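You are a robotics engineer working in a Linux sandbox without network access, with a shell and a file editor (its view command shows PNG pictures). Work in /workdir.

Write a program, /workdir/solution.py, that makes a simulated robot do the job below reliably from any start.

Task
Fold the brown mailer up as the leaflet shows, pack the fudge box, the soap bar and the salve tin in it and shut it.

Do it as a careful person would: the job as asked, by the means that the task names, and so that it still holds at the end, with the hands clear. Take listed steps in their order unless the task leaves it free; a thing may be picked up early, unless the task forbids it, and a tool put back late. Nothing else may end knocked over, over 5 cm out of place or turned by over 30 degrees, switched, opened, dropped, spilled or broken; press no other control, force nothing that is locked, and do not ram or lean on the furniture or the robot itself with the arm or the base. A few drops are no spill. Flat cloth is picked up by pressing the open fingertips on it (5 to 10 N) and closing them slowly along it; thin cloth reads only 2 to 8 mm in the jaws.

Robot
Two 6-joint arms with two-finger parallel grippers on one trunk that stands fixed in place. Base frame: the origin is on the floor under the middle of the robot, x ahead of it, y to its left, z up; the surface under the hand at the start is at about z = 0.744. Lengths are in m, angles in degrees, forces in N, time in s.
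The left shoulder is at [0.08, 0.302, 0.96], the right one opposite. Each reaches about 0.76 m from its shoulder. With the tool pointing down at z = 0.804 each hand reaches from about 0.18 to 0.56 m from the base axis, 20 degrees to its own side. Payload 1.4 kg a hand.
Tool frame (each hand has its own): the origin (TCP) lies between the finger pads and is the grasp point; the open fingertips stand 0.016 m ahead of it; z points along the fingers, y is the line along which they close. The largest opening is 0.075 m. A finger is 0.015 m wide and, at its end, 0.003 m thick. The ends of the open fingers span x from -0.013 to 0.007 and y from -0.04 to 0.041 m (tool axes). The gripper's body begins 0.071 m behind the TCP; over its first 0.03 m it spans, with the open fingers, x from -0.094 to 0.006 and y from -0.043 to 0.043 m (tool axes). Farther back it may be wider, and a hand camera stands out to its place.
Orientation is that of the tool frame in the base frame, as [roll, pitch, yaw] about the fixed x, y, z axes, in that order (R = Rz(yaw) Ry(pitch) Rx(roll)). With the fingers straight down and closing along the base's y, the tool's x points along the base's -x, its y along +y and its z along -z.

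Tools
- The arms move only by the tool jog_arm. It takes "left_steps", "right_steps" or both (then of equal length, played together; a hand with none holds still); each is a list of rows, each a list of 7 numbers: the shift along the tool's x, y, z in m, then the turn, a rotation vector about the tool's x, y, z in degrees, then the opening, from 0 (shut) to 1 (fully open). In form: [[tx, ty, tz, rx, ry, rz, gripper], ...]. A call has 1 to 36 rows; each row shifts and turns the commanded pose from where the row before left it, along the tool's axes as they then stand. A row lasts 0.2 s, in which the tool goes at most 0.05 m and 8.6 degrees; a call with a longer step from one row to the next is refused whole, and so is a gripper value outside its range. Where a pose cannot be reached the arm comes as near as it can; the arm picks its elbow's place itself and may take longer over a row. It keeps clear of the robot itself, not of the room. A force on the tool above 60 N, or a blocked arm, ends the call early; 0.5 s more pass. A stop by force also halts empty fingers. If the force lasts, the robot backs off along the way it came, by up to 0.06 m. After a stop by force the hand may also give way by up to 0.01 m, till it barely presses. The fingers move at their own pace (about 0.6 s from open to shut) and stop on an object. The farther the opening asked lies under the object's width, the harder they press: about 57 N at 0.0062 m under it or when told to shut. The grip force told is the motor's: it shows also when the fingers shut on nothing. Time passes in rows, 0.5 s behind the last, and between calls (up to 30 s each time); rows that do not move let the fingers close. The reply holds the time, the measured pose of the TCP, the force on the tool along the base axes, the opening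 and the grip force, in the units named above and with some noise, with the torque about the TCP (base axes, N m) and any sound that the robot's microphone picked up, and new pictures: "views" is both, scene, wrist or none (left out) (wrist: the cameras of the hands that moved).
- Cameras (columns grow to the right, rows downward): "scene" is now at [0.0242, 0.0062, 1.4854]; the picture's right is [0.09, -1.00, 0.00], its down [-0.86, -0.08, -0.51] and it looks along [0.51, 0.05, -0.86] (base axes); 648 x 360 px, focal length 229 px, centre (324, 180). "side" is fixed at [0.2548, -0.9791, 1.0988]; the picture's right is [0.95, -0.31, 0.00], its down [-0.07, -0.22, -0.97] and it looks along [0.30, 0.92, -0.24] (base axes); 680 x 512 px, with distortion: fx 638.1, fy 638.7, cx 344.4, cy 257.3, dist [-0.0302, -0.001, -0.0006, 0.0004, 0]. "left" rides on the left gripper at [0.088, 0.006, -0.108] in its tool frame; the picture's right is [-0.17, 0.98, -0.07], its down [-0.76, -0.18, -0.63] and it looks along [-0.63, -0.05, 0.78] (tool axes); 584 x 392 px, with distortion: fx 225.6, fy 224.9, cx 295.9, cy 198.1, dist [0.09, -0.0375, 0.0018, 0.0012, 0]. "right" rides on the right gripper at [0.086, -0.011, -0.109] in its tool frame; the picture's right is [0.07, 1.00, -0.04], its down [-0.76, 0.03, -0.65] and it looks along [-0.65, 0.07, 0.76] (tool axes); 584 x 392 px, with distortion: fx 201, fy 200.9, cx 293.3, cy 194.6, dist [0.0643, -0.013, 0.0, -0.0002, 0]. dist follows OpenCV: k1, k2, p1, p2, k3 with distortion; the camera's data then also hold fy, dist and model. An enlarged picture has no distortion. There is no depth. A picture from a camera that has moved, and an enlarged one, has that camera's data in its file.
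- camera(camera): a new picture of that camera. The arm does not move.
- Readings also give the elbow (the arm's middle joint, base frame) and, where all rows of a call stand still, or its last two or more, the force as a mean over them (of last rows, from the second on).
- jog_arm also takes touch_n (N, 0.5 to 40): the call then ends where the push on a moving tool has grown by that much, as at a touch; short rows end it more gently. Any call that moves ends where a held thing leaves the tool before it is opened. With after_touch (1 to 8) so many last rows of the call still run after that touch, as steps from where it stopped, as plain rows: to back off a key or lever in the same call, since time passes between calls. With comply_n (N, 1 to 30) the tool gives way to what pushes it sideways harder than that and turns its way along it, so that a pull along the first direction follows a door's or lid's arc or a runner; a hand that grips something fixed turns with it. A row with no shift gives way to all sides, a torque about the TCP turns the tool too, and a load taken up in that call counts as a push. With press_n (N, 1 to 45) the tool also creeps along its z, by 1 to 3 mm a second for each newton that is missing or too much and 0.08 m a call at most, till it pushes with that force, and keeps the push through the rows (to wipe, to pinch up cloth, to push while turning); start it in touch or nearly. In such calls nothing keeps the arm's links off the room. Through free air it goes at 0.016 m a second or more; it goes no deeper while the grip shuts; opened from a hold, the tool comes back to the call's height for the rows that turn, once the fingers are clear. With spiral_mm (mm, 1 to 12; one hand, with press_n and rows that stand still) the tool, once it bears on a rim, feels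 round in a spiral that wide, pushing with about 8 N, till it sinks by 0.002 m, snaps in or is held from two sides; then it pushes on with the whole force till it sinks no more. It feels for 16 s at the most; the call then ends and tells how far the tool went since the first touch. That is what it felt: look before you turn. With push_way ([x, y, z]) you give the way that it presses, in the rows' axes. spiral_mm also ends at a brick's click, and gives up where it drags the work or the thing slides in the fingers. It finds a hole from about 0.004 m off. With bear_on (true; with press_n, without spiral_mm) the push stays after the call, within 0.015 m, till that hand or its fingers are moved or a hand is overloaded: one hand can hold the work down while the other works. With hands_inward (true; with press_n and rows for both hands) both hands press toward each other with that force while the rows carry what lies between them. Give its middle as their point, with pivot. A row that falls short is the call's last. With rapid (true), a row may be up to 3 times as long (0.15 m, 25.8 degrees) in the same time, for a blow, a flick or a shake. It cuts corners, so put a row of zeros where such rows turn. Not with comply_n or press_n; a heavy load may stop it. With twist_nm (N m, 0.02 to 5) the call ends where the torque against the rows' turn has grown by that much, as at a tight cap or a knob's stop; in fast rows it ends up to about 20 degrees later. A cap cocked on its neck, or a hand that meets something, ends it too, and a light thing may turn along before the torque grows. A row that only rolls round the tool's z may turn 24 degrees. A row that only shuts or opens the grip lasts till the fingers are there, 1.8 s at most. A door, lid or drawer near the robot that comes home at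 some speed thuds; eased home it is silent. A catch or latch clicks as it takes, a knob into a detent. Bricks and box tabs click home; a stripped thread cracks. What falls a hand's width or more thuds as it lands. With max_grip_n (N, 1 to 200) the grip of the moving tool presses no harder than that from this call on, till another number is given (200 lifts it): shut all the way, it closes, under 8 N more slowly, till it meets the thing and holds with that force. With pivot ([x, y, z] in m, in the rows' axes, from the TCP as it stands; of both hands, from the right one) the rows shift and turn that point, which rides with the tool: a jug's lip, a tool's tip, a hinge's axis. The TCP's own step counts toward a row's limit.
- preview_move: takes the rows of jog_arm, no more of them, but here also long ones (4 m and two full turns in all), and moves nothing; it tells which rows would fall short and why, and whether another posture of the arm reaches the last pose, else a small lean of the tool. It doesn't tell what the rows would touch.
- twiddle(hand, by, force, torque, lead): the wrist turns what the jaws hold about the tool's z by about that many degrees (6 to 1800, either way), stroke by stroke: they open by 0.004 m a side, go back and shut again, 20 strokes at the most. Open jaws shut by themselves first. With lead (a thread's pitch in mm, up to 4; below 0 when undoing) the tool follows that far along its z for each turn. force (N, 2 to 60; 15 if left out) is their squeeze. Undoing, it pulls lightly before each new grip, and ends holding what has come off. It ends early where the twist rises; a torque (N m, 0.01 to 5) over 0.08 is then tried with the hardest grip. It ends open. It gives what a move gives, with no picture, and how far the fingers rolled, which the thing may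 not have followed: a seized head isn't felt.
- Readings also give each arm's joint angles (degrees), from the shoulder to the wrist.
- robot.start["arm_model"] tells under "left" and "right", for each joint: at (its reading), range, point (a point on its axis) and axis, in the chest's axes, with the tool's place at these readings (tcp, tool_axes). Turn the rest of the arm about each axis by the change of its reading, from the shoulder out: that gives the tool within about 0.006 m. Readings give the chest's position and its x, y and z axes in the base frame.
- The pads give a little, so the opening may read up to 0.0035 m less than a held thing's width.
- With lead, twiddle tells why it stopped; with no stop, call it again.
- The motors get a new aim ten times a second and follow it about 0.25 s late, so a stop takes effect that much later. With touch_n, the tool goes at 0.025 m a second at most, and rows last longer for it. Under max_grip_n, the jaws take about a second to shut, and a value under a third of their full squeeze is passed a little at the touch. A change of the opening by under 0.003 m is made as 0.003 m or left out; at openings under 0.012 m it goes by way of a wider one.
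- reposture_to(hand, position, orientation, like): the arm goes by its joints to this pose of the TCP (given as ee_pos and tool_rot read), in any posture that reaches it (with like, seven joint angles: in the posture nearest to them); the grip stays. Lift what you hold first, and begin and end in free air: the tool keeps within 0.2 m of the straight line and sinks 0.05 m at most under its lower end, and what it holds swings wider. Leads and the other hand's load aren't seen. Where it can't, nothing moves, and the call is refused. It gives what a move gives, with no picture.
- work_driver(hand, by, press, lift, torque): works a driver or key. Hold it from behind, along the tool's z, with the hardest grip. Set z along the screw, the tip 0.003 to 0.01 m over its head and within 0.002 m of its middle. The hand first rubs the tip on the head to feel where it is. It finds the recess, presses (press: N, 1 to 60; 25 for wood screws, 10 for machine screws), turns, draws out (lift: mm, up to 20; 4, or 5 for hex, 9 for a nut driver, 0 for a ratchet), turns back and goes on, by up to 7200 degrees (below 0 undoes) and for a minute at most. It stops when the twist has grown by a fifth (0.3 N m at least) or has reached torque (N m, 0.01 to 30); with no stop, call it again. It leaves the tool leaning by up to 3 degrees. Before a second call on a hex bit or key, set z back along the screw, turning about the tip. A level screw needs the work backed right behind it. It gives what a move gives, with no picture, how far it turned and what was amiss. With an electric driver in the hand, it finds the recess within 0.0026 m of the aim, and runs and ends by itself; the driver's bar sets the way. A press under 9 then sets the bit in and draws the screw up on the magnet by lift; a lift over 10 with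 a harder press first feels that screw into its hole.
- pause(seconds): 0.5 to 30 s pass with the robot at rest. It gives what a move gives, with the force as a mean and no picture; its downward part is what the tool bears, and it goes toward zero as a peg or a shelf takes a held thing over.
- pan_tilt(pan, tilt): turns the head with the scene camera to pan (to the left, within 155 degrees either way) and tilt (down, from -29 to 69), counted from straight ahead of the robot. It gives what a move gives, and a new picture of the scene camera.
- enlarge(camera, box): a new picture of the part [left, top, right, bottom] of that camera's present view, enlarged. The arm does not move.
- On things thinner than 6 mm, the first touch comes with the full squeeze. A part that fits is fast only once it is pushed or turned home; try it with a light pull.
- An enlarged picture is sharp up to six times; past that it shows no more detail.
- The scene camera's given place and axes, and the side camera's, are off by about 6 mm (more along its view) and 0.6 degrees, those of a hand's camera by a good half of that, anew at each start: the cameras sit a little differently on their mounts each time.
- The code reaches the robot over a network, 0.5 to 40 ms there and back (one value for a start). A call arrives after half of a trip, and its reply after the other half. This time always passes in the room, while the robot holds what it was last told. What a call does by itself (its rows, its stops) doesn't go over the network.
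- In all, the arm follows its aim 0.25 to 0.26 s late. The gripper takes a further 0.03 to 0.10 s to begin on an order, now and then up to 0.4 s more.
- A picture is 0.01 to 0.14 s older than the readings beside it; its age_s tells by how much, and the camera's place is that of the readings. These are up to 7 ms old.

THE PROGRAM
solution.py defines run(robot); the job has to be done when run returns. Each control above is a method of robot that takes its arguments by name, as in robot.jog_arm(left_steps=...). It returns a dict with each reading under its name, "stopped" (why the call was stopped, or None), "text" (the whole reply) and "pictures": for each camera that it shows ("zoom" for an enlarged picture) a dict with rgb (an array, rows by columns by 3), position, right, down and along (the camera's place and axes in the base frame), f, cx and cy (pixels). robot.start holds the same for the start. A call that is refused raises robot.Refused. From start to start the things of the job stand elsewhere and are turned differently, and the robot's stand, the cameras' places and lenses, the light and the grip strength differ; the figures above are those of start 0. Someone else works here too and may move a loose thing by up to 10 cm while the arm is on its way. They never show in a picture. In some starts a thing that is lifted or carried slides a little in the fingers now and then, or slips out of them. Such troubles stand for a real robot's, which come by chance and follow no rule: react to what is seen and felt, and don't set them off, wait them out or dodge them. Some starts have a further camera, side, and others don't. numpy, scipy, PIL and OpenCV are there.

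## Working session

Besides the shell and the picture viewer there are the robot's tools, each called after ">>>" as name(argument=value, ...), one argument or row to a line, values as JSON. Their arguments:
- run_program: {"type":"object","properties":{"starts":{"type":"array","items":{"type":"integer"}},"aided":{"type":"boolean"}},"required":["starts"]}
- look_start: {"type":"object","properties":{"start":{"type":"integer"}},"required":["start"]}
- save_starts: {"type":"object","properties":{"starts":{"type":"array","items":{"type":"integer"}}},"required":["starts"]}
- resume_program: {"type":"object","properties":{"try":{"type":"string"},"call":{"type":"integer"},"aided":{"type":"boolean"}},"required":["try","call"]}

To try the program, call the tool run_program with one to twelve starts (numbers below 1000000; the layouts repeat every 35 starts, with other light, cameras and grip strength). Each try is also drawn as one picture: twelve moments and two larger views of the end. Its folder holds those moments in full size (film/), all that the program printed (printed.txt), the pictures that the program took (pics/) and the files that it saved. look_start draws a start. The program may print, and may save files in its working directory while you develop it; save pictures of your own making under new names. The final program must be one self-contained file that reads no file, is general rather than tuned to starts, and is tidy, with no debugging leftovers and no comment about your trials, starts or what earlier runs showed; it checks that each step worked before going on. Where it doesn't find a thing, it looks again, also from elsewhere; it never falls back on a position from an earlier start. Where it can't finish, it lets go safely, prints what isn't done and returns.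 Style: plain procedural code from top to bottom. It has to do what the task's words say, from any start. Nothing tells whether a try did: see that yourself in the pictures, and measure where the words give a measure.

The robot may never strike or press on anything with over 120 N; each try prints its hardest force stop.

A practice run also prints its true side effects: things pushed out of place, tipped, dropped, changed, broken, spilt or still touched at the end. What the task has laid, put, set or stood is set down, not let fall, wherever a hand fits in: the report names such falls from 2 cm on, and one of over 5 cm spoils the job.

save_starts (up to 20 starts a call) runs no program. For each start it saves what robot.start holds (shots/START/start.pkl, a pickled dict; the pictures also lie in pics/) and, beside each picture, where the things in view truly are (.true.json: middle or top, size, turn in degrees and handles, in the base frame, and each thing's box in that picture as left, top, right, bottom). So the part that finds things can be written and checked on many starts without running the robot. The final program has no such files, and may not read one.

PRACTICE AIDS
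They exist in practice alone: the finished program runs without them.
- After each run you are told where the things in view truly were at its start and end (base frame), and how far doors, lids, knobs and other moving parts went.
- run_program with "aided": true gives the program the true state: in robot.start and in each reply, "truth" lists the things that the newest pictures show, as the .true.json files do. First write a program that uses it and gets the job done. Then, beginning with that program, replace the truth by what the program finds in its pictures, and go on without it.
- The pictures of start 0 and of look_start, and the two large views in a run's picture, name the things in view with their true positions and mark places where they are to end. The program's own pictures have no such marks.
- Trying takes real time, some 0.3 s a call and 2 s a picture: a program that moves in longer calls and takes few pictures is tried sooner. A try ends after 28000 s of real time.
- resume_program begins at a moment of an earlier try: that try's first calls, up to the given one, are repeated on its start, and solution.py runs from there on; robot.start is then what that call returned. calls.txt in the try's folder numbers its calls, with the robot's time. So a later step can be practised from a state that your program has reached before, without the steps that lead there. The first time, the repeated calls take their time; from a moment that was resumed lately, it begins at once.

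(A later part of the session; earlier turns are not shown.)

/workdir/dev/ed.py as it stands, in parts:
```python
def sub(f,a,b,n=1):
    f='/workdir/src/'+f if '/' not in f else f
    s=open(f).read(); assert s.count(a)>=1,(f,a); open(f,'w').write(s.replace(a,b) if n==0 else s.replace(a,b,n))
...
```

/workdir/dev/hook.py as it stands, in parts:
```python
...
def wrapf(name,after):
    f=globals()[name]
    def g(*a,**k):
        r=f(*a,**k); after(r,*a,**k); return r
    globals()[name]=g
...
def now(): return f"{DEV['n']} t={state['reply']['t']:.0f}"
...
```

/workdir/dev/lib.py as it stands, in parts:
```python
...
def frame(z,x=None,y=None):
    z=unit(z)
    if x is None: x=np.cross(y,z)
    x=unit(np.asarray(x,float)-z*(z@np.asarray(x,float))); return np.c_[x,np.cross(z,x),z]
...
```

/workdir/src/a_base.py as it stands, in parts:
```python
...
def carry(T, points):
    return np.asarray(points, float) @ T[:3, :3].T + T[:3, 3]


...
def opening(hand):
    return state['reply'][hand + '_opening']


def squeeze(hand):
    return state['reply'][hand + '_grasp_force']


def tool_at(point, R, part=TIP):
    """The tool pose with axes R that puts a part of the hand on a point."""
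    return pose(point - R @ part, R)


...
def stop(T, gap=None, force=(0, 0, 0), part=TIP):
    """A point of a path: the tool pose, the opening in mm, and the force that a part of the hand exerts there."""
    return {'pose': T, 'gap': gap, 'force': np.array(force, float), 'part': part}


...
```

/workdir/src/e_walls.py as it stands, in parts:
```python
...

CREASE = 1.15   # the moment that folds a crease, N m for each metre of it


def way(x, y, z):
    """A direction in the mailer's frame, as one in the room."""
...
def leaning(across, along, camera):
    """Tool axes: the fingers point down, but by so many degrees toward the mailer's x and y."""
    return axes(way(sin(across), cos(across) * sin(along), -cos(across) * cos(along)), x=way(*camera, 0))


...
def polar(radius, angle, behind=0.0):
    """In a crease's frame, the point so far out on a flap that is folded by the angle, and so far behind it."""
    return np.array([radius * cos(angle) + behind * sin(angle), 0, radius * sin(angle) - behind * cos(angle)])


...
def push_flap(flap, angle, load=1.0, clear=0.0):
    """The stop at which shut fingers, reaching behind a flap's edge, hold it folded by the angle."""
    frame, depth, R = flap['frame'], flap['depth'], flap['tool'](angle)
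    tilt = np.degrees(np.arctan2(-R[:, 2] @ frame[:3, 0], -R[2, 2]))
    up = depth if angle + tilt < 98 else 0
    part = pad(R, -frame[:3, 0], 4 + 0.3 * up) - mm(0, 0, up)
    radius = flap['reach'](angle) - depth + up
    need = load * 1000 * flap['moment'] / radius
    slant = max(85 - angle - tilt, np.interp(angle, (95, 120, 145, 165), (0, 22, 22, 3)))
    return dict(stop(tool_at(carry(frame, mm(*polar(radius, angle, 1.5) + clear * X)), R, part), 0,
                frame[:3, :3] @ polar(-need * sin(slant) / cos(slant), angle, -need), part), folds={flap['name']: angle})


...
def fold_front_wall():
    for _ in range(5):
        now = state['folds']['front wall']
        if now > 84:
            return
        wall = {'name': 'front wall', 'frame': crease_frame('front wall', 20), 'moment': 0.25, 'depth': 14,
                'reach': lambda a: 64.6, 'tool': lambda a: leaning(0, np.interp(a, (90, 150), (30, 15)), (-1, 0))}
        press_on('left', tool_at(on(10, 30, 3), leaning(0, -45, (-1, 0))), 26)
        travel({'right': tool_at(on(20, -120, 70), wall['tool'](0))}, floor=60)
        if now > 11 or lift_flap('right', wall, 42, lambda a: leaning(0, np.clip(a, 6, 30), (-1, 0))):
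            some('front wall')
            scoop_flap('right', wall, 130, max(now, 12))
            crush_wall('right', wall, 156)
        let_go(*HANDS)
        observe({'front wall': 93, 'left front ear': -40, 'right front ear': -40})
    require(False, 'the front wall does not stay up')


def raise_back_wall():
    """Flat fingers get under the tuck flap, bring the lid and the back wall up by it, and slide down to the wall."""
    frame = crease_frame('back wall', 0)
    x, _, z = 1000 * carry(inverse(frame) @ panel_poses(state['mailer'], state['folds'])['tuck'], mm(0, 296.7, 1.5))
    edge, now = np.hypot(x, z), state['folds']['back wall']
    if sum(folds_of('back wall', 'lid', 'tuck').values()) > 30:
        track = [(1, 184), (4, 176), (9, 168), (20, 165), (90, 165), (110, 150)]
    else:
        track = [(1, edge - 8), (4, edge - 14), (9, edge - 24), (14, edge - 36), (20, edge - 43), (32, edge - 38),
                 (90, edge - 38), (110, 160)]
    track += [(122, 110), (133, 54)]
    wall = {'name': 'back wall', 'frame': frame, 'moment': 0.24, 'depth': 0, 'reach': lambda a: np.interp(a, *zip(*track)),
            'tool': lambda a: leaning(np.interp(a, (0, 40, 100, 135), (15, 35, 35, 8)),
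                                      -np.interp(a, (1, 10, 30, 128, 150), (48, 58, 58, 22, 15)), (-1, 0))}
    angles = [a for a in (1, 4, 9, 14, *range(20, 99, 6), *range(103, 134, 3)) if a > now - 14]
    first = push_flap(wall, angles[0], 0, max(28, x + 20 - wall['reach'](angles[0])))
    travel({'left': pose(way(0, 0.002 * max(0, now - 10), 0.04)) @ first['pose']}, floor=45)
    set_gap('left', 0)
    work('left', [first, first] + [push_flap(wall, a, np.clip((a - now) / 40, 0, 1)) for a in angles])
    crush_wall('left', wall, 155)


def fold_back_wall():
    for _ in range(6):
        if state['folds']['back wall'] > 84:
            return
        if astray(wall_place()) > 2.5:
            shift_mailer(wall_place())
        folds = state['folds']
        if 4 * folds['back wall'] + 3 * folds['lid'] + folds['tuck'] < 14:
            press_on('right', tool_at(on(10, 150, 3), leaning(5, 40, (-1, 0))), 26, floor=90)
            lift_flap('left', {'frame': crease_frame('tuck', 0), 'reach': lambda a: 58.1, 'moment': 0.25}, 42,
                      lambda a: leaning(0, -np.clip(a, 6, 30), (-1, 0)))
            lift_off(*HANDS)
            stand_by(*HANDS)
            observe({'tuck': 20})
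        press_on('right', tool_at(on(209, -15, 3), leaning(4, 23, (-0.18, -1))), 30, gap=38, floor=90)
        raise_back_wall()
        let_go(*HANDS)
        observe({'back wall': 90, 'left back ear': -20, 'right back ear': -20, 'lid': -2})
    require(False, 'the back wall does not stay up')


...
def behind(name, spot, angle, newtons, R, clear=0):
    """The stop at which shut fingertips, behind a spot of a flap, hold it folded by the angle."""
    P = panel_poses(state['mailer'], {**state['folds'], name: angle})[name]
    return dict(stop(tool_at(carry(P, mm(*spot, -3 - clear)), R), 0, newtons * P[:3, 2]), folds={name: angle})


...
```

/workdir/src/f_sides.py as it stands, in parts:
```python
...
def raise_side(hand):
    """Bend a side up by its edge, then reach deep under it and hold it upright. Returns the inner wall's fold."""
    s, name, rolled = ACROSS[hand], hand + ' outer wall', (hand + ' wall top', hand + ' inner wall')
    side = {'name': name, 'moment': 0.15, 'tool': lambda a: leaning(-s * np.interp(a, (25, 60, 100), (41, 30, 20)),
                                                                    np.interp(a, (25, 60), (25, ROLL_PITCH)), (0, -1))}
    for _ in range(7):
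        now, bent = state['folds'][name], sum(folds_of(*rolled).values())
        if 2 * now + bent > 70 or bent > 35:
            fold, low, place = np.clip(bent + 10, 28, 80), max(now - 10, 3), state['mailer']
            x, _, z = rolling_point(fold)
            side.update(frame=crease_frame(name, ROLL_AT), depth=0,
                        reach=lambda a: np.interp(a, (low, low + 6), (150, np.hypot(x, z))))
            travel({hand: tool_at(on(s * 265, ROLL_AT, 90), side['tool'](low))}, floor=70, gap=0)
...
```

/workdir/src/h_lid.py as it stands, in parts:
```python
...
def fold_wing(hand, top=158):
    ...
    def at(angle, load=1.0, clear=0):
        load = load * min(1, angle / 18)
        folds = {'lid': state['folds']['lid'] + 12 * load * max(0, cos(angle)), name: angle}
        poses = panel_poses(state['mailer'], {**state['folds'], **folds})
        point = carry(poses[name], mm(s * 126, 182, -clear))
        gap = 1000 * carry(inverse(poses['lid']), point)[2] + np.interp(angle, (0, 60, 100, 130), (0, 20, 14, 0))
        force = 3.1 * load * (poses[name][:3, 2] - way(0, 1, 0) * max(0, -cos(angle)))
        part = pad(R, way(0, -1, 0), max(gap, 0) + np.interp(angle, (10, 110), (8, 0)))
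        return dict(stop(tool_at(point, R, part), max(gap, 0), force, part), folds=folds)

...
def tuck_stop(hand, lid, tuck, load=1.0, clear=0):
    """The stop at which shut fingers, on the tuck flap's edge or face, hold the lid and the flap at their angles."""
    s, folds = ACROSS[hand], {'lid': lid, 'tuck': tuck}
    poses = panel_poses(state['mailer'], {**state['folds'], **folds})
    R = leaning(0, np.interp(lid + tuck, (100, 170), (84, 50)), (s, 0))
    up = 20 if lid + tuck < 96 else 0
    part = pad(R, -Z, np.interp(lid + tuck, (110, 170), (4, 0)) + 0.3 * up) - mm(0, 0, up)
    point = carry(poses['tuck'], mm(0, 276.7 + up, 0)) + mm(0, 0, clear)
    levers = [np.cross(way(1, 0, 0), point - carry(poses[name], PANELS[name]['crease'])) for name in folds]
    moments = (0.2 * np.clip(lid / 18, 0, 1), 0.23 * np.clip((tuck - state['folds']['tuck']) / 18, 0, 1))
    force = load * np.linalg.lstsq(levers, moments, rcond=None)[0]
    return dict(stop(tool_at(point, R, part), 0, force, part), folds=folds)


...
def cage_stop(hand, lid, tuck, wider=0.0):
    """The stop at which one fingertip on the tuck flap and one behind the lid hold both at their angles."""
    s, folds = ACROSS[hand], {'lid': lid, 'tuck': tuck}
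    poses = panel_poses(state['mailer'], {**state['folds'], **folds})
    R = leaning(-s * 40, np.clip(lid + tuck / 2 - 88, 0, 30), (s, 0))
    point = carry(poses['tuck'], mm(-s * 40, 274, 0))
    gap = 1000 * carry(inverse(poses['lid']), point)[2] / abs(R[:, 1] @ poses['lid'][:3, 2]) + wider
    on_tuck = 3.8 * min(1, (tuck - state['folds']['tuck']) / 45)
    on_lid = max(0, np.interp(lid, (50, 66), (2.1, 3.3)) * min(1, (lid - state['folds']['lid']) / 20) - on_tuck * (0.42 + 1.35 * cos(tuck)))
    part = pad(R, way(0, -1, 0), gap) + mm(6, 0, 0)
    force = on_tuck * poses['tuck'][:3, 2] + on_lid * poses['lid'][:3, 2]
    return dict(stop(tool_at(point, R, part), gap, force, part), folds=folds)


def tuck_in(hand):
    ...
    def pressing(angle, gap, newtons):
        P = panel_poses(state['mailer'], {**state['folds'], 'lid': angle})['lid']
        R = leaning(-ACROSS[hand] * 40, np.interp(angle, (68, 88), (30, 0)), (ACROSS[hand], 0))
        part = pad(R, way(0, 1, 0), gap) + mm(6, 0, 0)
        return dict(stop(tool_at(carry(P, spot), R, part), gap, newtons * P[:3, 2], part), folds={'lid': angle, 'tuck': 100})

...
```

```bash
cd /workdir; python3 - <<'EOF'
exec(open('dev/ed.py').read())
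sub('e_walls.py',"leaning(5, 40, (-1, 0))), 26,","leaning(5, 40, (-1, 0))), 22,")
sub('e_walls.py','''CREASE = 1.15   # the moment that folds a crease, N m for each metre of it


''','')
sub('e_walls.py','''    return dict(stop(tool_at(carry(frame, mm(*polar(radius, angle, 1.5) + clear * X)), R, part), 0,
                frame[:3, :3] @ polar(-need * sin(slant) / cos(slant), angle, -need), part), folds={flap['name']: angle})''','''    return stop(tool_at(carry(frame, mm(*polar(radius, angle, 1.5) + clear * X)), R, part), 0,
                frame[:3, :3] @ polar(-need * sin(slant) / cos(slant), angle, -need), part)''')
sub('e_walls.py',"{'name': 'front wall', 'frame'","{'frame'")
sub('e_walls.py',"{'name': 'back wall', 'frame'","{'frame'")
sub('f_sides.py',"""{'name': name, 'moment': 0.15, 'tool': lambda a: leaning(-s * np.interp(a, (25, 60, 100), (41, 30, 20)),
                                                                    np.interp""","""{'moment': 0.15, 'tool': lambda a: leaning(-s * np.interp(a, (25, 60, 100), (41, 30, 20)),
                                                      np.interp""")
sub('e_walls.py',"return dict(stop(tool_at(carry(P, mm(*spot, -3 - clear)), R), 0, newtons * P[:3, 2]), folds={name: angle})","return stop(tool_at(carry(P, mm(*spot, -3 - clear)), R), 0, newtons * P[:3, 2])")
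sub('h_lid.py',"return dict(stop(tool_at(point, R, part), max(gap, 0), force, part), folds=folds)","return stop(tool_at(point, R, part), max(gap, 0), force, part)")
sub('h_lid.py',"return dict(stop(tool_at(point, R, part), 0, force, part), folds=folds)","return stop(tool_at(point, R, part), 0, force, part)")
sub('h_lid.py',"return dict(stop(tool_at(point, R, part), gap, force, part), folds=folds)","return stop(tool_at(point, R, part), gap, force, part)")
sub('h_lid.py',"return dict(stop(tool_at(carry(P, spot), R, part), gap, newtons * P[:3, 2], part), folds={'lid': angle, 'tuck': 100})","return stop(tool_at(carry(P, spot), R, part), gap, newtons * P[:3, 2], part)")
EOF
grep -n "folds=\|\['name'\]" src/*.py | cut -c1-160; cat dev/sol_flow.py; cat dev/S.sh; python3 dev/build.py /tmp/b.py; wc /tmp/b.py
cat >> dev/hook.py <<'EOF'
wrapf('grasp',lambda r,h,w,n: print(now(),'grasp',r,f"seen {w*1000:.1f} order {state[h]['aim']['gap']:.1f} open {opening(h)*1000:.1f} F {squeeze(h)}"))
EOF
cp dev/sol_flow.py solution.py
```

```text
src/b_model.py:209:    state.update(table=0.744, head=np.eye(4), folds=dict.fromkeys(PANELS, 0.0))
src/c_items.py:100:        if fit['doubt'] < best['doubt'] and fit['name'] == name:
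exec(open('/workdir/dev/hook.py').read()); exec(open('/workdir/dev/t_roll.py').read())
def run(robot): flow(robot)
#!/bin/bash
# S.sh 115 : one-screen summary of a batch
for d in /workdir/runs/$1*; do echo "== $(basename $d) $(grep SAVED $d/log.txt | sed 's/.*SAVED //; s/ at call /@/; s/ t=.*//' | tr '\n' ' ') $(grep SAVED $d/log.txt | tail -1 | sed 's/.* t=/t=/')"; grep -E "NOTE|^Not done" $d/log.txt | grep -v "click" | sed 's/hand out of reach, approached as far as the arm can//; s/(1 is at the shoulder)//' | cut -c1-150 | head -${2:-4}; grep " goods \[" $d/log.txt | tail -1; tail -3 $d/log.txt | grep "^  *bw\|^  *[a-z]*=" | tail -1; done
 1997 12881 98418 /tmp/b.py
```

>>> run_program(
  starts=[195,199,196,201,203,204,205,206,207,208,209,210],
  aided=true,
)

```text
start 195: the program ran to its end; ended at 817 s after 622 calls; force stops 0; side effects: none; picture: runs/171_start195/film.png
truly, at the start (base frame, m): brown mailer middle [0.483, 0.014, 0.74], turned -59.0 degrees; fudge box middle [0.517, 0.261, 0.749], turned 97.0 degrees; brown mailer inside top [0.486, 0.016, 0.742], turned -59.0 degrees; soap bar middle [0.696, 0.271, 0.749], turned 2.0 degrees; salve tin middle [0.539, -0.289, 0.748], turned 110.0 degrees; brown mailer front wall middle [0.405, -0.033, 0.74], turned to 0.0 degrees (shut 90.0, open 0.0); brown mailer left front ear middle [0.343, 0.071, 0.74], turned to -0.0 degrees (shut 90.0, open 0.0); brown mailer right front ear middle [0.468, -0.136, 0.74], turned to -0.0 degrees (shut 90.0, open 0.0); brown mailer left outer wall middle [0.415, 0.126, 0.74], turned to -0.0 degrees (shut 90.0, open 0.0); brown mailer left wall top middle [0.396, 0.157, 0.74], turned to 0.0 degrees (shut 90.0, open 0.0); brown mailer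 right outer wall middle [0.551, -0.098, 0.74], turned to -0.0 degrees (shut 90.0, open 0.0); brown mailer left inner wall middle [0.378, 0.187, 0.74], turned to 0.0 degrees (shut 90.0, open 0.0); brown mailer right wall top middle [0.569, -0.129, 0.74], turned to 0.0 degrees (shut 90.0, open 0.0); brown mailer back wall middle [0.561, 0.062, 0.74], turned to -0.0 degrees (shut 90.0, open 0.0); brown mailer right inner wall middle [0.587, -0.159, 0.74], turned to 0.0 degrees (shut 90.0, open 0.0); brown mailer left back ear middle [0.497, 0.164, 0.74], turned to 0.0 degrees (shut 90.0, open 0.0)
truly, at the end (base frame, m): brown mailer middle [0.416, 0.003, 0.74], turned -89.0 degrees; soap bar middle [0.421, -0.056, 0.752], turned 3.0 degrees
truly, parts that move: brown mailer front wall turns from 90 (shut) to 0 (open) degrees: 0 at the start, 0 to 160.6 on the way, 89.2 at the end; brown mailer left front ear turns from 90 (shut) to 0 (open) degrees: -0 at the start, -75.7 to 153.4 on the way, 89.5 at the end; brown mailer right front ear turns from 90 (shut) to 0 (open) degrees: -0 at the start, -75.7 to 156.7 on the way, 89.5 at the end; brown mailer left outer wall turns from 90 (shut) to 0 (open) degrees: -0 at the start, -0.9 to 90.4 on the way, 89.6 at the end; brown mailer left wall top turns from 90 (shut) to 0 (open) degrees: 0 at the start, 0 to 99 on the way, 90.8 at the end; brown mailer right outer wall turns from 90 (shut) to 0 (open) degrees: -0 at the start, -0 to 90.4 on the way, 89.6 at the end; brown mailer left inner wall turns from 90 (shut) to 0 (open) degrees: 0 at the start, 0 to 101.6 on the way, 88.5 at the end; brown mailer right wall top turns from 90 (shut) to 0 (open) degrees: 0 at the start, -0.4 to 98.7 on the way, 92 at the end

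start 199: the program ran to its end; ended at 816 s after 629 calls; force stops 0; side effects: none; picture: runs/171_start199/film.png
truly, at the start (base frame, m): brown mailer middle [0.372, 0.004, 0.732], turned -42.0 degrees; fudge box middle [0.382, 0.309, 0.741], turned 169.0 degrees; brown mailer inside top [0.375, 0.007, 0.734], turned -42.0 degrees; soap bar middle [0.286, 0.228, 0.741], turned 62.0 degrees; salve tin middle [0.25, -0.271, 0.74], turned -87.0 degrees; brown mailer front wall middle [0.312, -0.064, 0.732], turned to 0.0 degrees (shut 90.0, open 0.0); brown mailer right front ear middle [0.403, -0.144, 0.732], turned to -0.0 degrees (shut 90.0, open 0.0); brown mailer left front ear middle [0.222, 0.017, 0.732], turned to -0.0 degrees (shut 90.0, open 0.0); brown mailer right outer wall middle [0.47, -0.083, 0.732], turned to -0.0 degrees (shut 90.0, open 0.0); brown mailer left back ear middle [0.341, 0.152, 0.732], turned to 0.0 degrees (shut 90.0, open 0.0); brown mailer right wall top middle [0.497, -0.107, 0.732], turned to 0.0 degrees (shut 90.0, open 0.0); brown mailer left outer wall middle [0.274, 0.091, 0.732], turned to -0.0 degrees (shut 90.0, open 0.0); brown mailer left wall top middle [0.247, 0.115, 0.732], turned to 0.0 degrees (shut 90.0, open 0.0); brown mailer left inner wall middle [0.221, 0.138, 0.732], turned to 0.0 degrees (shut 90.0, open 0.0); brown mailer right inner wall middle [0.523, -0.13, 0.732], turned to 0.0 degrees (shut 90.0, open 0.0); brown mailer back wall middle [0.433, 0.073, 0.732], turned to -0.0 degrees (shut 90.0, open 0.0)
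truly, at the end (base frame, m): brown mailer middle [0.408, 0.006, 0.732], turned -89.0 degrees; soap bar middle [0.41, -0.046, 0.744], turned 1.0 degrees
truly, parts that move: brown mailer front wall turns from 90 (shut) to 0 (open) degrees: 0 at the start, 0 to 160.2 on the way, 89.3 at the end; brown mailer right front ear turns from 90 (shut) to 0 (open) degrees: -0 at the start, -75 to 154.9 on the way, 89.5 at the end; brown mailer left front ear turns from 90 (shut) to 0 (open) degrees: -0 at the start, -75 to 158 on the way, 89.5 at the end; brown mailer right outer wall turns from 90 (shut) to 0 (open) degrees: -0 at the start, -0 to 90.4 on the way, 89.6 at the end; brown mailer left back ear turns from 90 (shut) to 0 (open) degrees: 0 at the start, -74 to 152.7 on the way, 90 at the end; brown mailer right wall top turns from 90 (shut) to 0 (open) degrees: 0 at the start, -0.3 to 98.6 on the way, 88.7 at the end; brown mailer left outer wall turns from 90 (shut) to 0 (open) degrees: -0 at the start, -0 to 90.4 on the way, 89.6 at the end; brown mailer left wall top turns from 90 (shut) to 0 (open) degrees: 0 at the start, 0 to 98.7 on the way, 89.1 at the end

start 196: the program ran to its end; ended at 779 s after 627 calls; force stops 0; side effects: none; picture: runs/171_start196/film.png
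truly, at the start (base frame, m): brown mailer middle [0.35, 0.004, 0.747], turned -20.0 degrees; fudge box middle [0.211, 0.454, 0.755], turned 101.0 degrees; brown mailer inside top [0.352, 0.008, 0.748], turned -20.0 degrees; soap bar middle [0.352, 0.498, 0.756], turned 28.0 degrees; salve tin middle [0.279, -0.23, 0.755], turned -153.0 degrees; brown mailer left outer wall middle [0.228, 0.05, 0.747], turned to -0.0 degrees (shut 90.0, open 0.0); brown mailer left front ear middle [0.205, -0.038, 0.747], turned to -0.0 degrees (shut 90.0, open 0.0); brown mailer left wall top middle [0.194, 0.063, 0.747], turned to -0.0 degrees (shut 90.0, open 0.0); brown mailer front wall middle [0.319, -0.081, 0.747], turned to 0.0 degrees (shut 90.0, open 0.0); brown mailer left inner wall middle [0.161, 0.075, 0.747], turned to -0.0 degrees (shut 90.0, open 0.0); brown mailer left back ear middle [0.268, 0.131, 0.747], turned to 0.0 degrees (shut 90.0, open 0.0); brown mailer back wall middle [0.382, 0.09, 0.747], turned to -0.0 degrees (shut 90.0, open 0.0); brown mailer left lid wing middle [0.31, 0.214, 0.747], turned to 0.0 degrees (shut 90.0, open 0.0); brown mailer tuck flap middle [0.444, 0.255, 0.747], turned to -0.0 degrees (shut 90.0, open 0.0); brown mailer lid middle [0.414, 0.174, 0.747], turned to -0.0 degrees (shut 90.0, open 0.0); brown mailer right front ear middle [0.433, -0.122, 0.747], turned to -0.0 degrees (shut 90.0, open 0.0)
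truly, at the end (base frame, m): brown mailer middle [0.416, 0.005, 0.747], turned -90.0 degrees; soap bar middle [0.42, -0.048, 0.759], turned 1.0 degrees; salve tin middle [0.42, 0.008, 0.758], turned 147.0 degrees
truly, parts that move: brown mailer left outer wall turns from 90 (shut) to 0 (open) degrees: -0 at the start, -0 to 90.4 on the way, 89.6 at the end; brown mailer left front ear turns from 90 (shut) to 0 (open) degrees: -0 at the start, -76.3 to 157.8 on the way, 89.5 at the end; brown mailer left wall top turns from 90 (shut) to 0 (open) degrees: -0 at the start, -0 to 98.8 on the way, 92.8 at the end; brown mailer front wall turns from 90 (shut) to 0 (open) degrees: 0 at the start, 0 to 160.6 on the way, 89.2 at the end; brown mailer left inner wall turns from 90 (shut) to 0 (open) degrees: -0 at the start, -0 to 106.3 on the way, 86.5 at the end; brown mailer left back ear turns from 90 (shut) to 0 (open) degrees: 0 at the start, -72.8 to 152.6 on the way, 89.5 at the end; brown mailer back wall turns from 90 (shut) to 0 (open) degrees: -0 at the start, -0 to 160.7 on the way, 91.2 at the end; brown mailer left lid wing turns from 90 (shut) to 0 (open) degrees: 0 at the start, 0 to 158.9 on the way, 90.7 at the end

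start 201: the program ran to its end; ended at 786 s after 640 calls; force stops 0; side effects: none; picture: runs/171_start201/film.png
truly, at the start (base frame, m): brown mailer middle [0.376, 0.077, 0.737], turned -64.0 degrees; fudge box middle [0.344, 0.386, 0.746], turned -169.0 degrees; brown mailer inside top [0.38, 0.079, 0.738], turned -64.0 degrees; soap bar middle [0.383, 0.308, 0.746], turned 23.0 degrees; salve tin middle [0.487, -0.283, 0.746], turned 120.0 degrees; brown mailer left back ear middle [0.404, 0.225, 0.737], turned to 0.0 degrees (shut 90.0, open 0.0); brown mailer left wall top middle [0.303, 0.227, 0.737], turned to 0.0 degrees (shut 90.0, open 0.0); brown mailer left outer wall middle [0.318, 0.194, 0.737], turned to -0.0 degrees (shut 90.0, open 0.0); brown mailer left inner wall middle [0.287, 0.258, 0.737], turned to 0.0 degrees (shut 90.0, open 0.0); brown mailer right front ear middle [0.349, -0.072, 0.737], turned to -0.0 degrees (shut 90.0, open 0.0); brown mailer left lid wing middle [0.491, 0.257, 0.737], turned to 0.0 degrees (shut 90.0, open 0.0); brown mailer left front ear middle [0.242, 0.146, 0.737], turned to -0.0 degrees (shut 90.0, open 0.0); brown mailer front wall middle [0.294, 0.037, 0.737], turned to 0.0 degrees (shut 90.0, open 0.0); brown mailer back wall middle [0.458, 0.117, 0.737], turned to -0.0 degrees (shut 90.0, open 0.0); brown mailer right outer wall middle [0.434, -0.041, 0.737], turned to -0.0 degrees (shut 90.0, open 0.0); brown mailer lid middle [0.539, 0.157, 0.737], turned to -0.0 degrees (shut 90.0, open 0.0)
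truly, at the end (base frame, m): brown mailer middle [0.413, -0.008, 0.737], turned -89.0 degrees; soap bar middle [0.419, -0.063, 0.749], turned 1.0 degrees; salve tin middle [0.417, -0.004, 0.749], turned -171.0 degrees
truly, parts that move: brown mailer left back ear turns from 90 (shut) to 0 (open) degrees: 0 at the start, -74.8 to 154.6 on the way, 89.5 at the end; brown mailer left wall top turns from 90 (shut) to 0 (open) degrees: 0 at the start, 0 to 98.5 on the way, 92 at the end; brown mailer left outer wall turns from 90 (shut) to 0 (open) degrees: -0 at the start, -0 to 90.4 on the way, 89.6 at the end; brown mailer left inner wall turns from 90 (shut) to 0 (open) degrees: 0 at the start, 0 to 109.7 on the way, 87.4 at the end; brown mailer right front ear turns from 90 (shut) to 0 (open) degrees: -0 at the start, -73.5 to 154.1 on the way, 89.5 at the end; brown mailer left lid wing turns from 90 (shut) to 0 (open) degrees: 0 at the start, 0 to 159.1 on the way, 91.2 at the end; brown mailer left front ear turns from 90 (shut) to 0 (open) degrees: -0 at the start, -73.5 to 153.7 on the way, 89.5 at the end; brown mailer front wall turns from 90 (shut) to 0 (open) degrees: 0 at the start, 0 to 159.8 on the way, 89.2 at the end

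start 203: the program ran to its end; ended at 872 s after 693 calls; force stops 0; side effects: none; picture: runs/171_start203/film.png
truly, at the start (base frame, m): brown mailer middle [0.455, -0.214, 0.734], turned 149.0 degrees; fudge box middle [0.44, 0.283, 0.743], turned 81.0 degrees; brown mailer inside top [0.453, -0.218, 0.736], turned 149.0 degrees; soap bar middle [0.551, 0.169, 0.742], turned 69.0 degrees; salve tin middle [0.472, -0.636, 0.742], turned -151.0 degrees; brown mailer right back ear middle [0.305, -0.228, 0.734], turned to -0.0 degrees (shut 90.0, open 0.0); brown mailer right inner wall middle [0.283, -0.109, 0.734], turned to -0.0 degrees (shut 90.0, open 0.0); brown mailer right lid wing middle [0.266, -0.311, 0.734], turned to 0.0 degrees (shut 90.0, open 0.0); brown mailer right outer wall middle [0.344, -0.146, 0.734], turned to -0.0 degrees (shut 90.0, open 0.0); brown mailer back wall middle [0.408, -0.292, 0.734], turned to -0.0 degrees (shut 90.0, open 0.0); brown mailer right front ear middle [0.399, -0.074, 0.734], turned to -0.0 degrees (shut 90.0, open 0.0); brown mailer right wall top middle [0.313, -0.127, 0.734], turned to -0.0 degrees (shut 90.0, open 0.0); brown mailer lid middle [0.361, -0.369, 0.734], turned to -0.0 degrees (shut 90.0, open 0.0); brown mailer tuck flap middle [0.316, -0.443, 0.734], turned to -0.0 degrees (shut 90.0, open 0.0); brown mailer front wall middle [0.503, -0.136, 0.734], turned to 0.0 degrees (shut 90.0, open 0.0); brown mailer left back ear middle [0.512, -0.354, 0.734], turned to 0.0 degrees (shut 90.0, open 0.0)
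truly, at the end (base frame, m): brown mailer middle [0.414, -0.005, 0.734], turned -90.0 degrees; soap bar middle [0.42, -0.064, 0.745], turned 2.0 degrees
truly, parts that move: brown mailer right back ear turns from 90 (shut) to 0 (open) degrees: -0 at the start, -73.6 to 155 on the way, 89.5 at the end; brown mailer right inner wall turns from 90 (shut) to 0 (open) degrees: -0 at the start, -0 to 102.6 on the way, 91 at the end; brown mailer right lid wing turns from 90 (shut) to 0 (open) degrees: 0 at the start, 0 to 159.5 on the way, 91.1 at the end; brown mailer right outer wall turns from 90 (shut) to 0 (open) degrees: -0 at the start, -0 to 90.4 on the way, 89.6 at the end; brown mailer back wall turns from 90 (shut) to 0 (open) degrees: -0 at the start, -0 to 161 on the way, 91.2 at the end; brown mailer right front ear turns from 90 (shut) to 0 (open) degrees: -0 at the start, -74.4 to 154.7 on the way, 89.5 at the end; brown mailer right wall top turns from 90 (shut) to 0 (open) degrees: -0 at the start, -0.4 to 98.4 on the way, 88.3 at the end; brown mailer lid turns from 90 (shut) to 0 (open) degrees: -0 at the start, -16 to 91.1 on the way, 91.1 at the end

start 204: the program ran to its end; ended at 809 s after 640 calls; force stops 0; side effects: none; picture: runs/171_start204/film.png
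truly, at the start (base frame, m): brown mailer middle [0.453, 0.154, 0.751], turned -141.0 degrees; fudge box middle [0.386, 0.383, 0.759], turned 86.0 degrees; brown mailer inside top [0.456, 0.151, 0.753], turned -141.0 degrees; soap bar middle [0.293, 0.428, 0.76], turned -20.0 degrees; salve tin middle [0.508, -0.343, 0.759], turned 163.0 degrees; brown mailer right inner wall middle [0.297, 0.026, 0.751], turned to 0.0 degrees (shut 90.0, open 0.0); brown mailer right wall top middle [0.324, 0.048, 0.751], turned to 0.0 degrees (shut 90.0, open 0.0); brown mailer front wall middle [0.395, 0.224, 0.751], turned to 0.0 degrees (shut 90.0, open 0.0); brown mailer right front ear middle [0.302, 0.147, 0.751], turned to -0.0 degrees (shut 90.0, open 0.0); brown mailer right outer wall middle [0.352, 0.071, 0.751], turned to -0.0 degrees (shut 90.0, open 0.0); brown mailer right back ear middle [0.417, 0.007, 0.751], turned to 0.0 degrees (shut 90.0, open 0.0); brown mailer left front ear middle [0.49, 0.301, 0.751], turned to -0.0 degrees (shut 90.0, open 0.0); brown mailer right lid wing middle [0.483, -0.057, 0.751], turned to 0.0 degrees (shut 90.0, open 0.0); brown mailer left outer wall middle [0.554, 0.237, 0.751], turned to -0.0 degrees (shut 90.0, open 0.0); brown mailer back wall middle [0.511, 0.083, 0.751], turned to -0.0 degrees (shut 90.0, open 0.0); brown mailer left wall top middle [0.582, 0.26, 0.751], turned to 0.0 degrees (shut 90.0, open 0.0)
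truly, at the end (base frame, m): brown mailer middle [0.413, 0.005, 0.751], turned -89.0 degrees; soap bar middle [0.417, -0.051, 0.763], turned 1.0 degrees
truly, parts that move: brown mailer right inner wall turns from 90 (shut) to 0 (open) degrees: 0 at the start, 0 to 102.8 on the way, 89 at the end; brown mailer right wall top turns from 90 (shut) to 0 (open) degrees: 0 at the start, -0.3 to 99 on the way, 90.3 at the end; brown mailer front wall turns from 90 (shut) to 0 (open) degrees: 0 at the start, 0 to 159.9 on the way, 89.2 at the end; brown mailer right front ear turns from 90 (shut) to 0 (open) degrees: -0 at the start, -73.8 to 154.3 on the way, 89.5 at the end; brown mailer right outer wall turns from 90 (shut) to 0 (open) degrees: -0 at the start, -0 to 90.4 on the way, 89.6 at the end; brown mailer right back ear turns from 90 (shut) to 0 (open) degrees: 0 at the start, -73.5 to 152.6 on the way, 89.5 at the end; brown mailer left front ear turns from 90 (shut) to 0 (open) degrees: -0 at the start, -73.8 to 156.5 on the way, 89.5 at the end; brown mailer right lid wing turns from 90 (shut) to 0 (open) degrees: 0 at the start, 0 to 157.3 on the way, 90.3 at the end

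start 205: the program ran to its end; ended at 835 s after 639 calls; force stops 0; side effects: none; picture: runs/171_start205/film.png
truly, at the start (base frame, m): brown mailer middle [0.454, 0.115, 0.734], turned -85.0 degrees; fudge box middle [0.457, -0.29, 0.742], turned -153.0 degrees; brown mailer inside top [0.458, 0.115, 0.736], turned -85.0 degrees; soap bar middle [0.386, 0.464, 0.743], turned 105.0 degrees; salve tin middle [0.593, 0.329, 0.743], turned -179.0 degrees; brown mailer right front ear middle [0.376, -0.015, 0.734], turned to -0.0 degrees (shut 90.0, open 0.0); brown mailer front wall middle [0.363, 0.106, 0.734], turned to 0.0 degrees (shut 90.0, open 0.0); brown mailer left front ear middle [0.353, 0.227, 0.734], turned to -0.0 degrees (shut 90.0, open 0.0); brown mailer left wall top middle [0.438, 0.281, 0.734], turned to 0.0 degrees (shut 90.0, open 0.0); brown mailer left outer wall middle [0.441, 0.245, 0.734], turned to -0.0 degrees (shut 90.0, open 0.0); brown mailer left inner wall middle [0.435, 0.316, 0.734], turned to 0.0 degrees (shut 90.0, open 0.0); brown mailer right outer wall middle [0.466, -0.016, 0.734], turned to -0.0 degrees (shut 90.0, open 0.0); brown mailer right wall top middle [0.47, -0.051, 0.734], turned to 0.0 degrees (shut 90.0, open 0.0); brown mailer right inner wall middle [0.473, -0.087, 0.734], turned to 0.0 degrees (shut 90.0, open 0.0); brown mailer left back ear middle [0.532, 0.244, 0.734], turned to 0.0 degrees (shut 90.0, open 0.0); brown mailer right back ear middle [0.555, 0.003, 0.734], turned to 0.0 degrees (shut 90.0, open 0.0)
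truly, at the end (base frame, m): brown mailer middle [0.415, 0.001, 0.734], turned -91.0 degrees; soap bar middle [0.424, -0.05, 0.746], turned -1.0 degrees; salve tin middle [0.423, 0.0, 0.746], turned -122.0 degrees
truly, parts that move: brown mailer right front ear turns from 90 (shut) to 0 (open) degrees: -0 at the start, -76.5 to 158.1 on the way, 89.5 at the end; brown mailer front wall turns from 90 (shut) to 0 (open) degrees: 0 at the start, 0 to 160.8 on the way, 89.3 at the end; brown mailer left front ear turns from 90 (shut) to 0 (open) degrees: -0 at the start, -76.5 to 162.5 on the way, 89.7 at the end; brown mailer left wall top turns from 90 (shut) to 0 (open) degrees: 0 at the start, 0 to 98.9 on the way, 92.9 at the end; brown mailer left outer wall turns from 90 (shut) to 0 (open) degrees: -0 at the start, -0.7 to 90.4 on the way, 89.6 at the end; brown mailer left inner wall turns from 90 (shut) to 0 (open) degrees: 0 at the start, 0 to 120.2 on the way, 86.5 at the end; brown mailer right outer wall turns from 90 (shut) to 0 (open) degrees: -0 at the start, -0 to 90.4 on the way, 89.6 at the end; brown mailer right wall top turns from 90 (shut) to 0 (open) degrees: 0 at the start, -0.4 to 81.9 on the way, 80.5 at the end

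start 206: the program ran to its end; ended at 860 s after 667 calls; force stops 0; side effects: none; picture: runs/171_start206/film.png
truly, at the start (base frame, m): brown mailer middle [0.453, 0.089, 0.735], turned -79.0 degrees; fudge box middle [0.478, 0.408, 0.743], turned -63.0 degrees; brown mailer inside top [0.457, 0.089, 0.736], turned -79.0 degrees; soap bar middle [0.345, -0.313, 0.743], turned -117.0 degrees; salve tin middle [0.723, 0.325, 0.743], turned 106.0 degrees; brown mailer left front ear middle [0.342, 0.191, 0.735], turned to -0.0 degrees (shut 90.0, open 0.0); brown mailer left wall top middle [0.421, 0.253, 0.735], turned to 0.0 degrees (shut 90.0, open 0.0); brown mailer left outer wall middle [0.428, 0.217, 0.735], turned to -0.0 degrees (shut 90.0, open 0.0); brown mailer right front ear middle [0.387, -0.047, 0.735], turned to -0.0 degrees (shut 90.0, open 0.0); brown mailer left inner wall middle [0.415, 0.287, 0.735], turned to 0.0 degrees (shut 90.0, open 0.0); brown mailer left back ear middle [0.519, 0.225, 0.735], turned to 0.0 degrees (shut 90.0, open 0.0); brown mailer front wall middle [0.363, 0.071, 0.735], turned to 0.0 degrees (shut 90.0, open 0.0); brown mailer right outer wall middle [0.478, -0.04, 0.735], turned to -0.0 degrees (shut 90.0, open 0.0); brown mailer right wall top middle [0.485, -0.075, 0.735], turned to 0.0 degrees (shut 90.0, open 0.0); brown mailer right inner wall middle [0.491, -0.11, 0.735], turned to 0.0 degrees (shut 90.0, open 0.0); brown mailer back wall middle [0.543, 0.106, 0.735], turned to -0.0 degrees (shut 90.0, open 0.0)
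truly, at the end (base frame, m): brown mailer middle [0.413, -0.004, 0.735], turned -90.0 degrees; soap bar middle [0.419, -0.056, 0.746], turned -179.0 degrees
truly, parts that move: brown mailer left front ear turns from 90 (shut) to 0 (open) degrees: -0 at the start, -75.3 to 162.6 on the way, 89.8 at the end; brown mailer left wall top turns from 90 (shut) to 0 (open) degrees: 0 at the start, 0 to 97.9 on the way, 91.4 at the end; brown mailer left outer wall turns from 90 (shut) to 0 (open) degrees: -0 at the start, -0 to 90.4 on the way, 89.6 at the end; brown mailer right front ear turns from 90 (shut) to 0 (open) degrees: -0 at the start, -75.3 to 161.9 on the way, 89.5 at the end; brown mailer left inner wall turns from 90 (shut) to 0 (open) degrees: 0 at the start, 0 to 120.1 on the way, 88 at the end; brown mailer left back ear turns from 90 (shut) to 0 (open) degrees: 0 at the start, -38.4 to 153.4 on the way, 89.5 at the end; brown mailer front wall turns from 90 (shut) to 0 (open) degrees: 0 at the start, 0 to 160.4 on the way, 89.3 at the end; brown mailer right outer wall turns from 90 (shut) to 0 (open) degrees: -0 at the start, -0 to 90.4 on the way, 89.6 at the end

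start 207: the program ran to its end; ended at 939 s after 721 calls; force stops 0; side effects: none; picture: runs/171_start207/film.png
truly, at the start (base frame, m): brown mailer middle [0.464, 0.019, 0.741], turned 155.0 degrees; fudge box middle [0.298, -0.293, 0.75], turned -94.0 degrees; brown mailer inside top [0.462, 0.015, 0.742], turned 155.0 degrees; soap bar middle [0.305, 0.357, 0.748], turned -25.0 degrees; salve tin middle [0.531, 0.307, 0.748], turned 143.0 degrees; brown mailer right lid wing middle [0.287, -0.099, 0.741], turned to 0.0 degrees (shut 90.0, open 0.0); brown mailer right back ear middle [0.316, -0.012, 0.741], turned to 0.0 degrees (shut 90.0, open 0.0); brown mailer right wall top middle [0.313, 0.089, 0.741], turned to 0.0 degrees (shut 90.0, open 0.0); brown mailer right outer wall middle [0.345, 0.074, 0.741], turned to -0.0 degrees (shut 90.0, open 0.0); brown mailer lid middle [0.388, -0.146, 0.741], turned to -0.0 degrees (shut 90.0, open 0.0); brown mailer right inner wall middle [0.281, 0.104, 0.741], turned to 0.0 degrees (shut 90.0, open 0.0); brown mailer back wall middle [0.425, -0.064, 0.741], turned to -0.0 degrees (shut 90.0, open 0.0); brown mailer tuck flap middle [0.351, -0.224, 0.741], turned to -0.0 degrees (shut 90.0, open 0.0); brown mailer right front ear middle [0.392, 0.152, 0.741], turned to -0.0 degrees (shut 90.0, open 0.0); brown mailer left lid wing middle [0.488, -0.193, 0.741], turned to 0.0 degrees (shut 90.0, open 0.0); brown mailer left back ear middle [0.536, -0.114, 0.741], turned to 0.0 degrees (shut 90.0, open 0.0)
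truly, at the end (base frame, m): brown mailer middle [0.414, -0.002, 0.741], turned -89.0 degrees; soap bar middle [0.424, -0.053, 0.751], turned 2.0 degrees; salve tin middle [0.414, -0.004, 0.751], turned -168.0 degrees
truly, parts that move: brown mailer right lid wing turns from 90 (shut) to 0 (open) degrees: 0 at the start, 0 to 158.8 on the way, 91.3 at the end; brown mailer right back ear turns from 90 (shut) to 0 (open) degrees: 0 at the start, -75.5 to 152.5 on the way, 89.5 at the end; brown mailer right wall top turns from 90 (shut) to 0 (open) degrees: 0 at the start, -0.5 to 89.2 on the way, 86.9 at the end; brown mailer right outer wall turns from 90 (shut) to 0 (open) degrees: -0 at the start, -0 to 90.5 on the way, 89.6 at the end; brown mailer lid turns from 90 (shut) to 0 (open) degrees: -0 at the start, -16.9 to 91.2 on the way, 91.2 at the end; brown mailer right inner wall turns from 90 (shut) to 0 (open) degrees: 0 at the start, 0 to 137.3 on the way, 92.5 at the end; brown mailer back wall turns from 90 (shut) to 0 (open) degrees: -0 at the start, -0 to 161.5 on the way, 91.1 at the end; brown mailer tuck flap turns from 90 (shut) to 0 (open) degrees: -0 at the start, -0 to 120.8 on the way, 88.4 at the end

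start 208: the program ran to its end; ended at 908 s after 702 calls; force stops 0; side effects: none; picture: runs/171_start208/film.png
truly, at the start (base frame, m): brown mailer middle [0.463, 0.003, 0.74], turned -169.0 degrees; fudge box middle [0.435, 0.192, 0.748], turned 54.0 degrees; brown mailer inside top [0.464, -0.001, 0.742], turned -169.0 degrees; soap bar middle [0.558, 0.273, 0.749], turned 29.0 degrees; salve tin middle [0.319, -0.246, 0.749], turned -82.0 degrees; brown mailer right front ear middle [0.327, 0.069, 0.74], turned to -0.0 degrees (shut 90.0, open 0.0); brown mailer front wall middle [0.446, 0.092, 0.74], turned to 0.0 degrees (shut 90.0, open 0.0); brown mailer right outer wall middle [0.335, -0.022, 0.74], turned to -0.0 degrees (shut 90.0, open 0.0); brown mailer right wall top middle [0.299, -0.028, 0.74], turned to -0.0 degrees (shut 90.0, open 0.0); brown mailer right inner wall middle [0.265, -0.035, 0.74], turned to -0.0 degrees (shut 90.0, open 0.0); brown mailer left front ear middle [0.566, 0.114, 0.74], turned to -0.0 degrees (shut 90.0, open 0.0); brown mailer right back ear middle [0.361, -0.108, 0.74], turned to 0.0 degrees (shut 90.0, open 0.0); brown mailer right lid wing middle [0.388, -0.197, 0.74], turned to 0.0 degrees (shut 90.0, open 0.0); brown mailer left outer wall middle [0.592, 0.027, 0.74], turned to -0.0 degrees (shut 90.0, open 0.0); brown mailer back wall middle [0.48, -0.087, 0.74], turned to -0.0 degrees (shut 90.0, open 0.0); brown mailer left wall top middle [0.627, 0.034, 0.74], turned to 0.0 degrees (shut 90.0, open 0.0)
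truly, at the end (base frame, m): soap bar middle [0.406, -0.055, 0.752], turned 0.0 degrees
truly, parts that move: brown mailer right front ear turns from 90 (shut) to 0 (open) degrees: -0 at the start, -75.1 to 154.3 on the way, 89.5 at the end; brown mailer front wall turns from 90 (shut) to 0 (open) degrees: 0 at the start, -0.1 to 160.4 on the way, 89.2 at the end; brown mailer right outer wall turns from 90 (shut) to 0 (open) degrees: -0 at the start, -0.1 to 90.4 on the way, 89.6 at the end; brown mailer right wall top turns from 90 (shut) to 0 (open) degrees: -0 at the start, -0.3 to 98.7 on the way, 93.2 at the end; brown mailer right inner wall turns from 90 (shut) to 0 (open) degrees: -0 at the start, -0 to 109.1 on the way, 86.2 at the end; brown mailer left front ear turns from 90 (shut) to 0 (open) degrees: -0 at the start, -75.1 to 156 on the way, 89.5 at the end; brown mailer right back ear turns from 90 (shut) to 0 (open) degrees: 0 at the start, -75.6 to 153.1 on the way, 89.5 at the end; brown mailer right lid wing turns from 90 (shut) to 0 (open) degrees: 0 at the start, 0 to 158.7 on the way, 91.2 at the end

start 209: the program ran to its end; ended at 856 s after 692 calls; force stops 0; side effects: none; picture: runs/171_start209/film.png
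truly, at the start (base frame, m): brown mailer middle [0.324, -0.068, 0.745], turned -114.0 degrees; fudge box middle [0.53, 0.135, 0.754], turned 119.0 degrees; brown mailer inside top [0.327, -0.069, 0.747], turned -114.0 degrees; soap bar middle [0.232, 0.282, 0.754], turned 13.0 degrees; salve tin middle [0.334, -0.379, 0.754], turned 82.0 degrees; brown mailer right back ear middle [0.356, -0.215, 0.745], turned to 0.0 degrees (shut 90.0, open 0.0); brown mailer back wall middle [0.407, -0.105, 0.745], turned to -0.0 degrees (shut 90.0, open 0.0); brown mailer right outer wall middle [0.27, -0.187, 0.745], turned to -0.0 degrees (shut 90.0, open 0.0); brown mailer right wall top middle [0.255, -0.22, 0.745], turned to 0.0 degrees (shut 90.0, open 0.0); brown mailer right lid wing middle [0.444, -0.244, 0.745], turned to 0.0 degrees (shut 90.0, open 0.0); brown mailer left front ear middle [0.291, 0.08, 0.745], turned to -0.0 degrees (shut 90.0, open 0.0); brown mailer left wall top middle [0.392, 0.085, 0.745], turned to 0.0 degrees (shut 90.0, open 0.0); brown mailer lid middle [0.489, -0.142, 0.745], turned to -0.0 degrees (shut 90.0, open 0.0); brown mailer right inner wall middle [0.241, -0.252, 0.745], turned to 0.0 degrees (shut 90.0, open 0.0); brown mailer left outer wall middle [0.377, 0.052, 0.745], turned to -0.0 degrees (shut 90.0, open 0.0); brown mailer left inner wall middle [0.406, 0.117, 0.745], turned to 0.0 degrees (shut 90.0, open 0.0)
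truly, at the end (base frame, m): brown mailer middle [0.418, 0.003, 0.745], turned -90.0 degrees; soap bar middle [0.427, -0.056, 0.757], turned 0.0 degrees; salve tin middle [0.422, 0.002, 0.757], turned 38.0 degrees
truly, parts that move: brown mailer right back ear turns from 90 (shut) to 0 (open) degrees: 0 at the start, -43.2 to 152.7 on the way, 89.5 at the end; brown mailer back wall turns from 90 (shut) to 0 (open) degrees: -0 at the start, -0.1 to 153.6 on the way, 91.1 at the end; brown mailer right outer wall turns from 90 (shut) to 0 (open) degrees: -0 at the start, -0 to 90.4 on the way, 89.6 at the end; brown mailer right wall top turns from 90 (shut) to 0 (open) degrees: 0 at the start, -0.4 to 99.1 on the way, 93.2 at the end; brown mailer right lid wing turns from 90 (shut) to 0 (open) degrees: 0 at the start, 0 to 153.6 on the way, 89.1 at the end; brown mailer left front ear turns from 90 (shut) to 0 (open) degrees: -0 at the start, -73.9 to 162.4 on the way, 89.5 at the end; brown mailer left wall top turns from 90 (shut) to 0 (open) degrees: 0 at the start, 0 to 98.6 on the way, 93.7 at the end; brown mailer lid turns from 90 (shut) to 0 (open) degrees: -0 at the start, -2.4 to 91.2 on the way, 91.2 at the end

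start 210: the program ran to its end; ended at 830 s after 630 calls; force stops 0; side effects: none; picture: runs/171_start210/film.png
truly, at the start (base frame, m): brown mailer middle [0.446, 0.127, 0.745], turned 25.0 degrees; fudge box middle [0.326, 0.448, 0.754], turned 38.0 degrees; brown mailer inside top [0.444, 0.131, 0.747], turned 25.0 degrees; soap bar middle [0.573, 0.342, 0.754], turned -110.0 degrees; salve tin middle [0.327, -0.161, 0.754], turned -31.0 degrees; brown mailer left inner wall middle [0.263, 0.042, 0.745], turned to -0.0 degrees (shut 90.0, open 0.0); brown mailer left wall top middle [0.295, 0.057, 0.745], turned to -0.0 degrees (shut 90.0, open 0.0); brown mailer left lid wing middle [0.268, 0.245, 0.745], turned to 0.0 degrees (shut 90.0, open 0.0); brown mailer lid middle [0.369, 0.292, 0.745], turned to -0.0 degrees (shut 90.0, open 0.0); brown mailer left outer wall middle [0.327, 0.072, 0.745], turned to -0.0 degrees (shut 90.0, open 0.0); brown mailer tuck flap middle [0.333, 0.37, 0.745], turned to -0.0 degrees (shut 90.0, open 0.0); brown mailer left front ear middle [0.374, -0.006, 0.745], turned to -0.0 degrees (shut 90.0, open 0.0); brown mailer back wall middle [0.407, 0.21, 0.745], turned to -0.0 degrees (shut 90.0, open 0.0); brown mailer left back ear middle [0.298, 0.158, 0.745], turned to 0.0 degrees (shut 90.0, open 0.0); brown mailer right lid wing middle [0.47, 0.339, 0.745], turned to 0.0 degrees (shut 90.0, open 0.0); brown mailer right back ear middle [0.518, 0.26, 0.745], turned to 0.0 degrees (shut 90.0, open 0.0)
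truly, at the end (base frame, m): brown mailer middle [0.413, 0.003, 0.745], turned -90.0 degrees; soap bar middle [0.418, -0.053, 0.757], turned -178.0 degrees
truly, parts that move: brown mailer left inner wall turns from 90 (shut) to 0 (open) degrees: -0 at the start, -0 to 120.3 on the way, 89 at the end; brown mailer left wall top turns from 90 (shut) to 0 (open) degrees: -0 at the start, -0 to 92.4 on the way, 90.3 at the end; brown mailer left lid wing turns from 90 (shut) to 0 (open) degrees: 0 at the start, 0 to 158.6 on the way, 90.8 at the end; brown mailer lid turns from 90 (shut) to 0 (open) degrees: -0 at the start, -1.2 to 91.2 on the way, 91.2 at the end; brown mailer left outer wall turns from 90 (shut) to 0 (open) degrees: -0 at the start, -0 to 90.4 on the way, 89.6 at the end; brown mailer tuck flap turns from 90 (shut) to 0 (open) degrees: -0 at the start, -0 to 113.8 on the way, 88.4 at the end; brown mailer left front ear turns from 90 (shut) to 0 (open) degrees: -0 at the start, -78.2 to 162.9 on the way, 89.6 at the end; brown mailer back wall turns from 90 (shut) to 0 (open) degrees: -0 at the start, -0 to 151.2 on the way, 91.1 at the end
```

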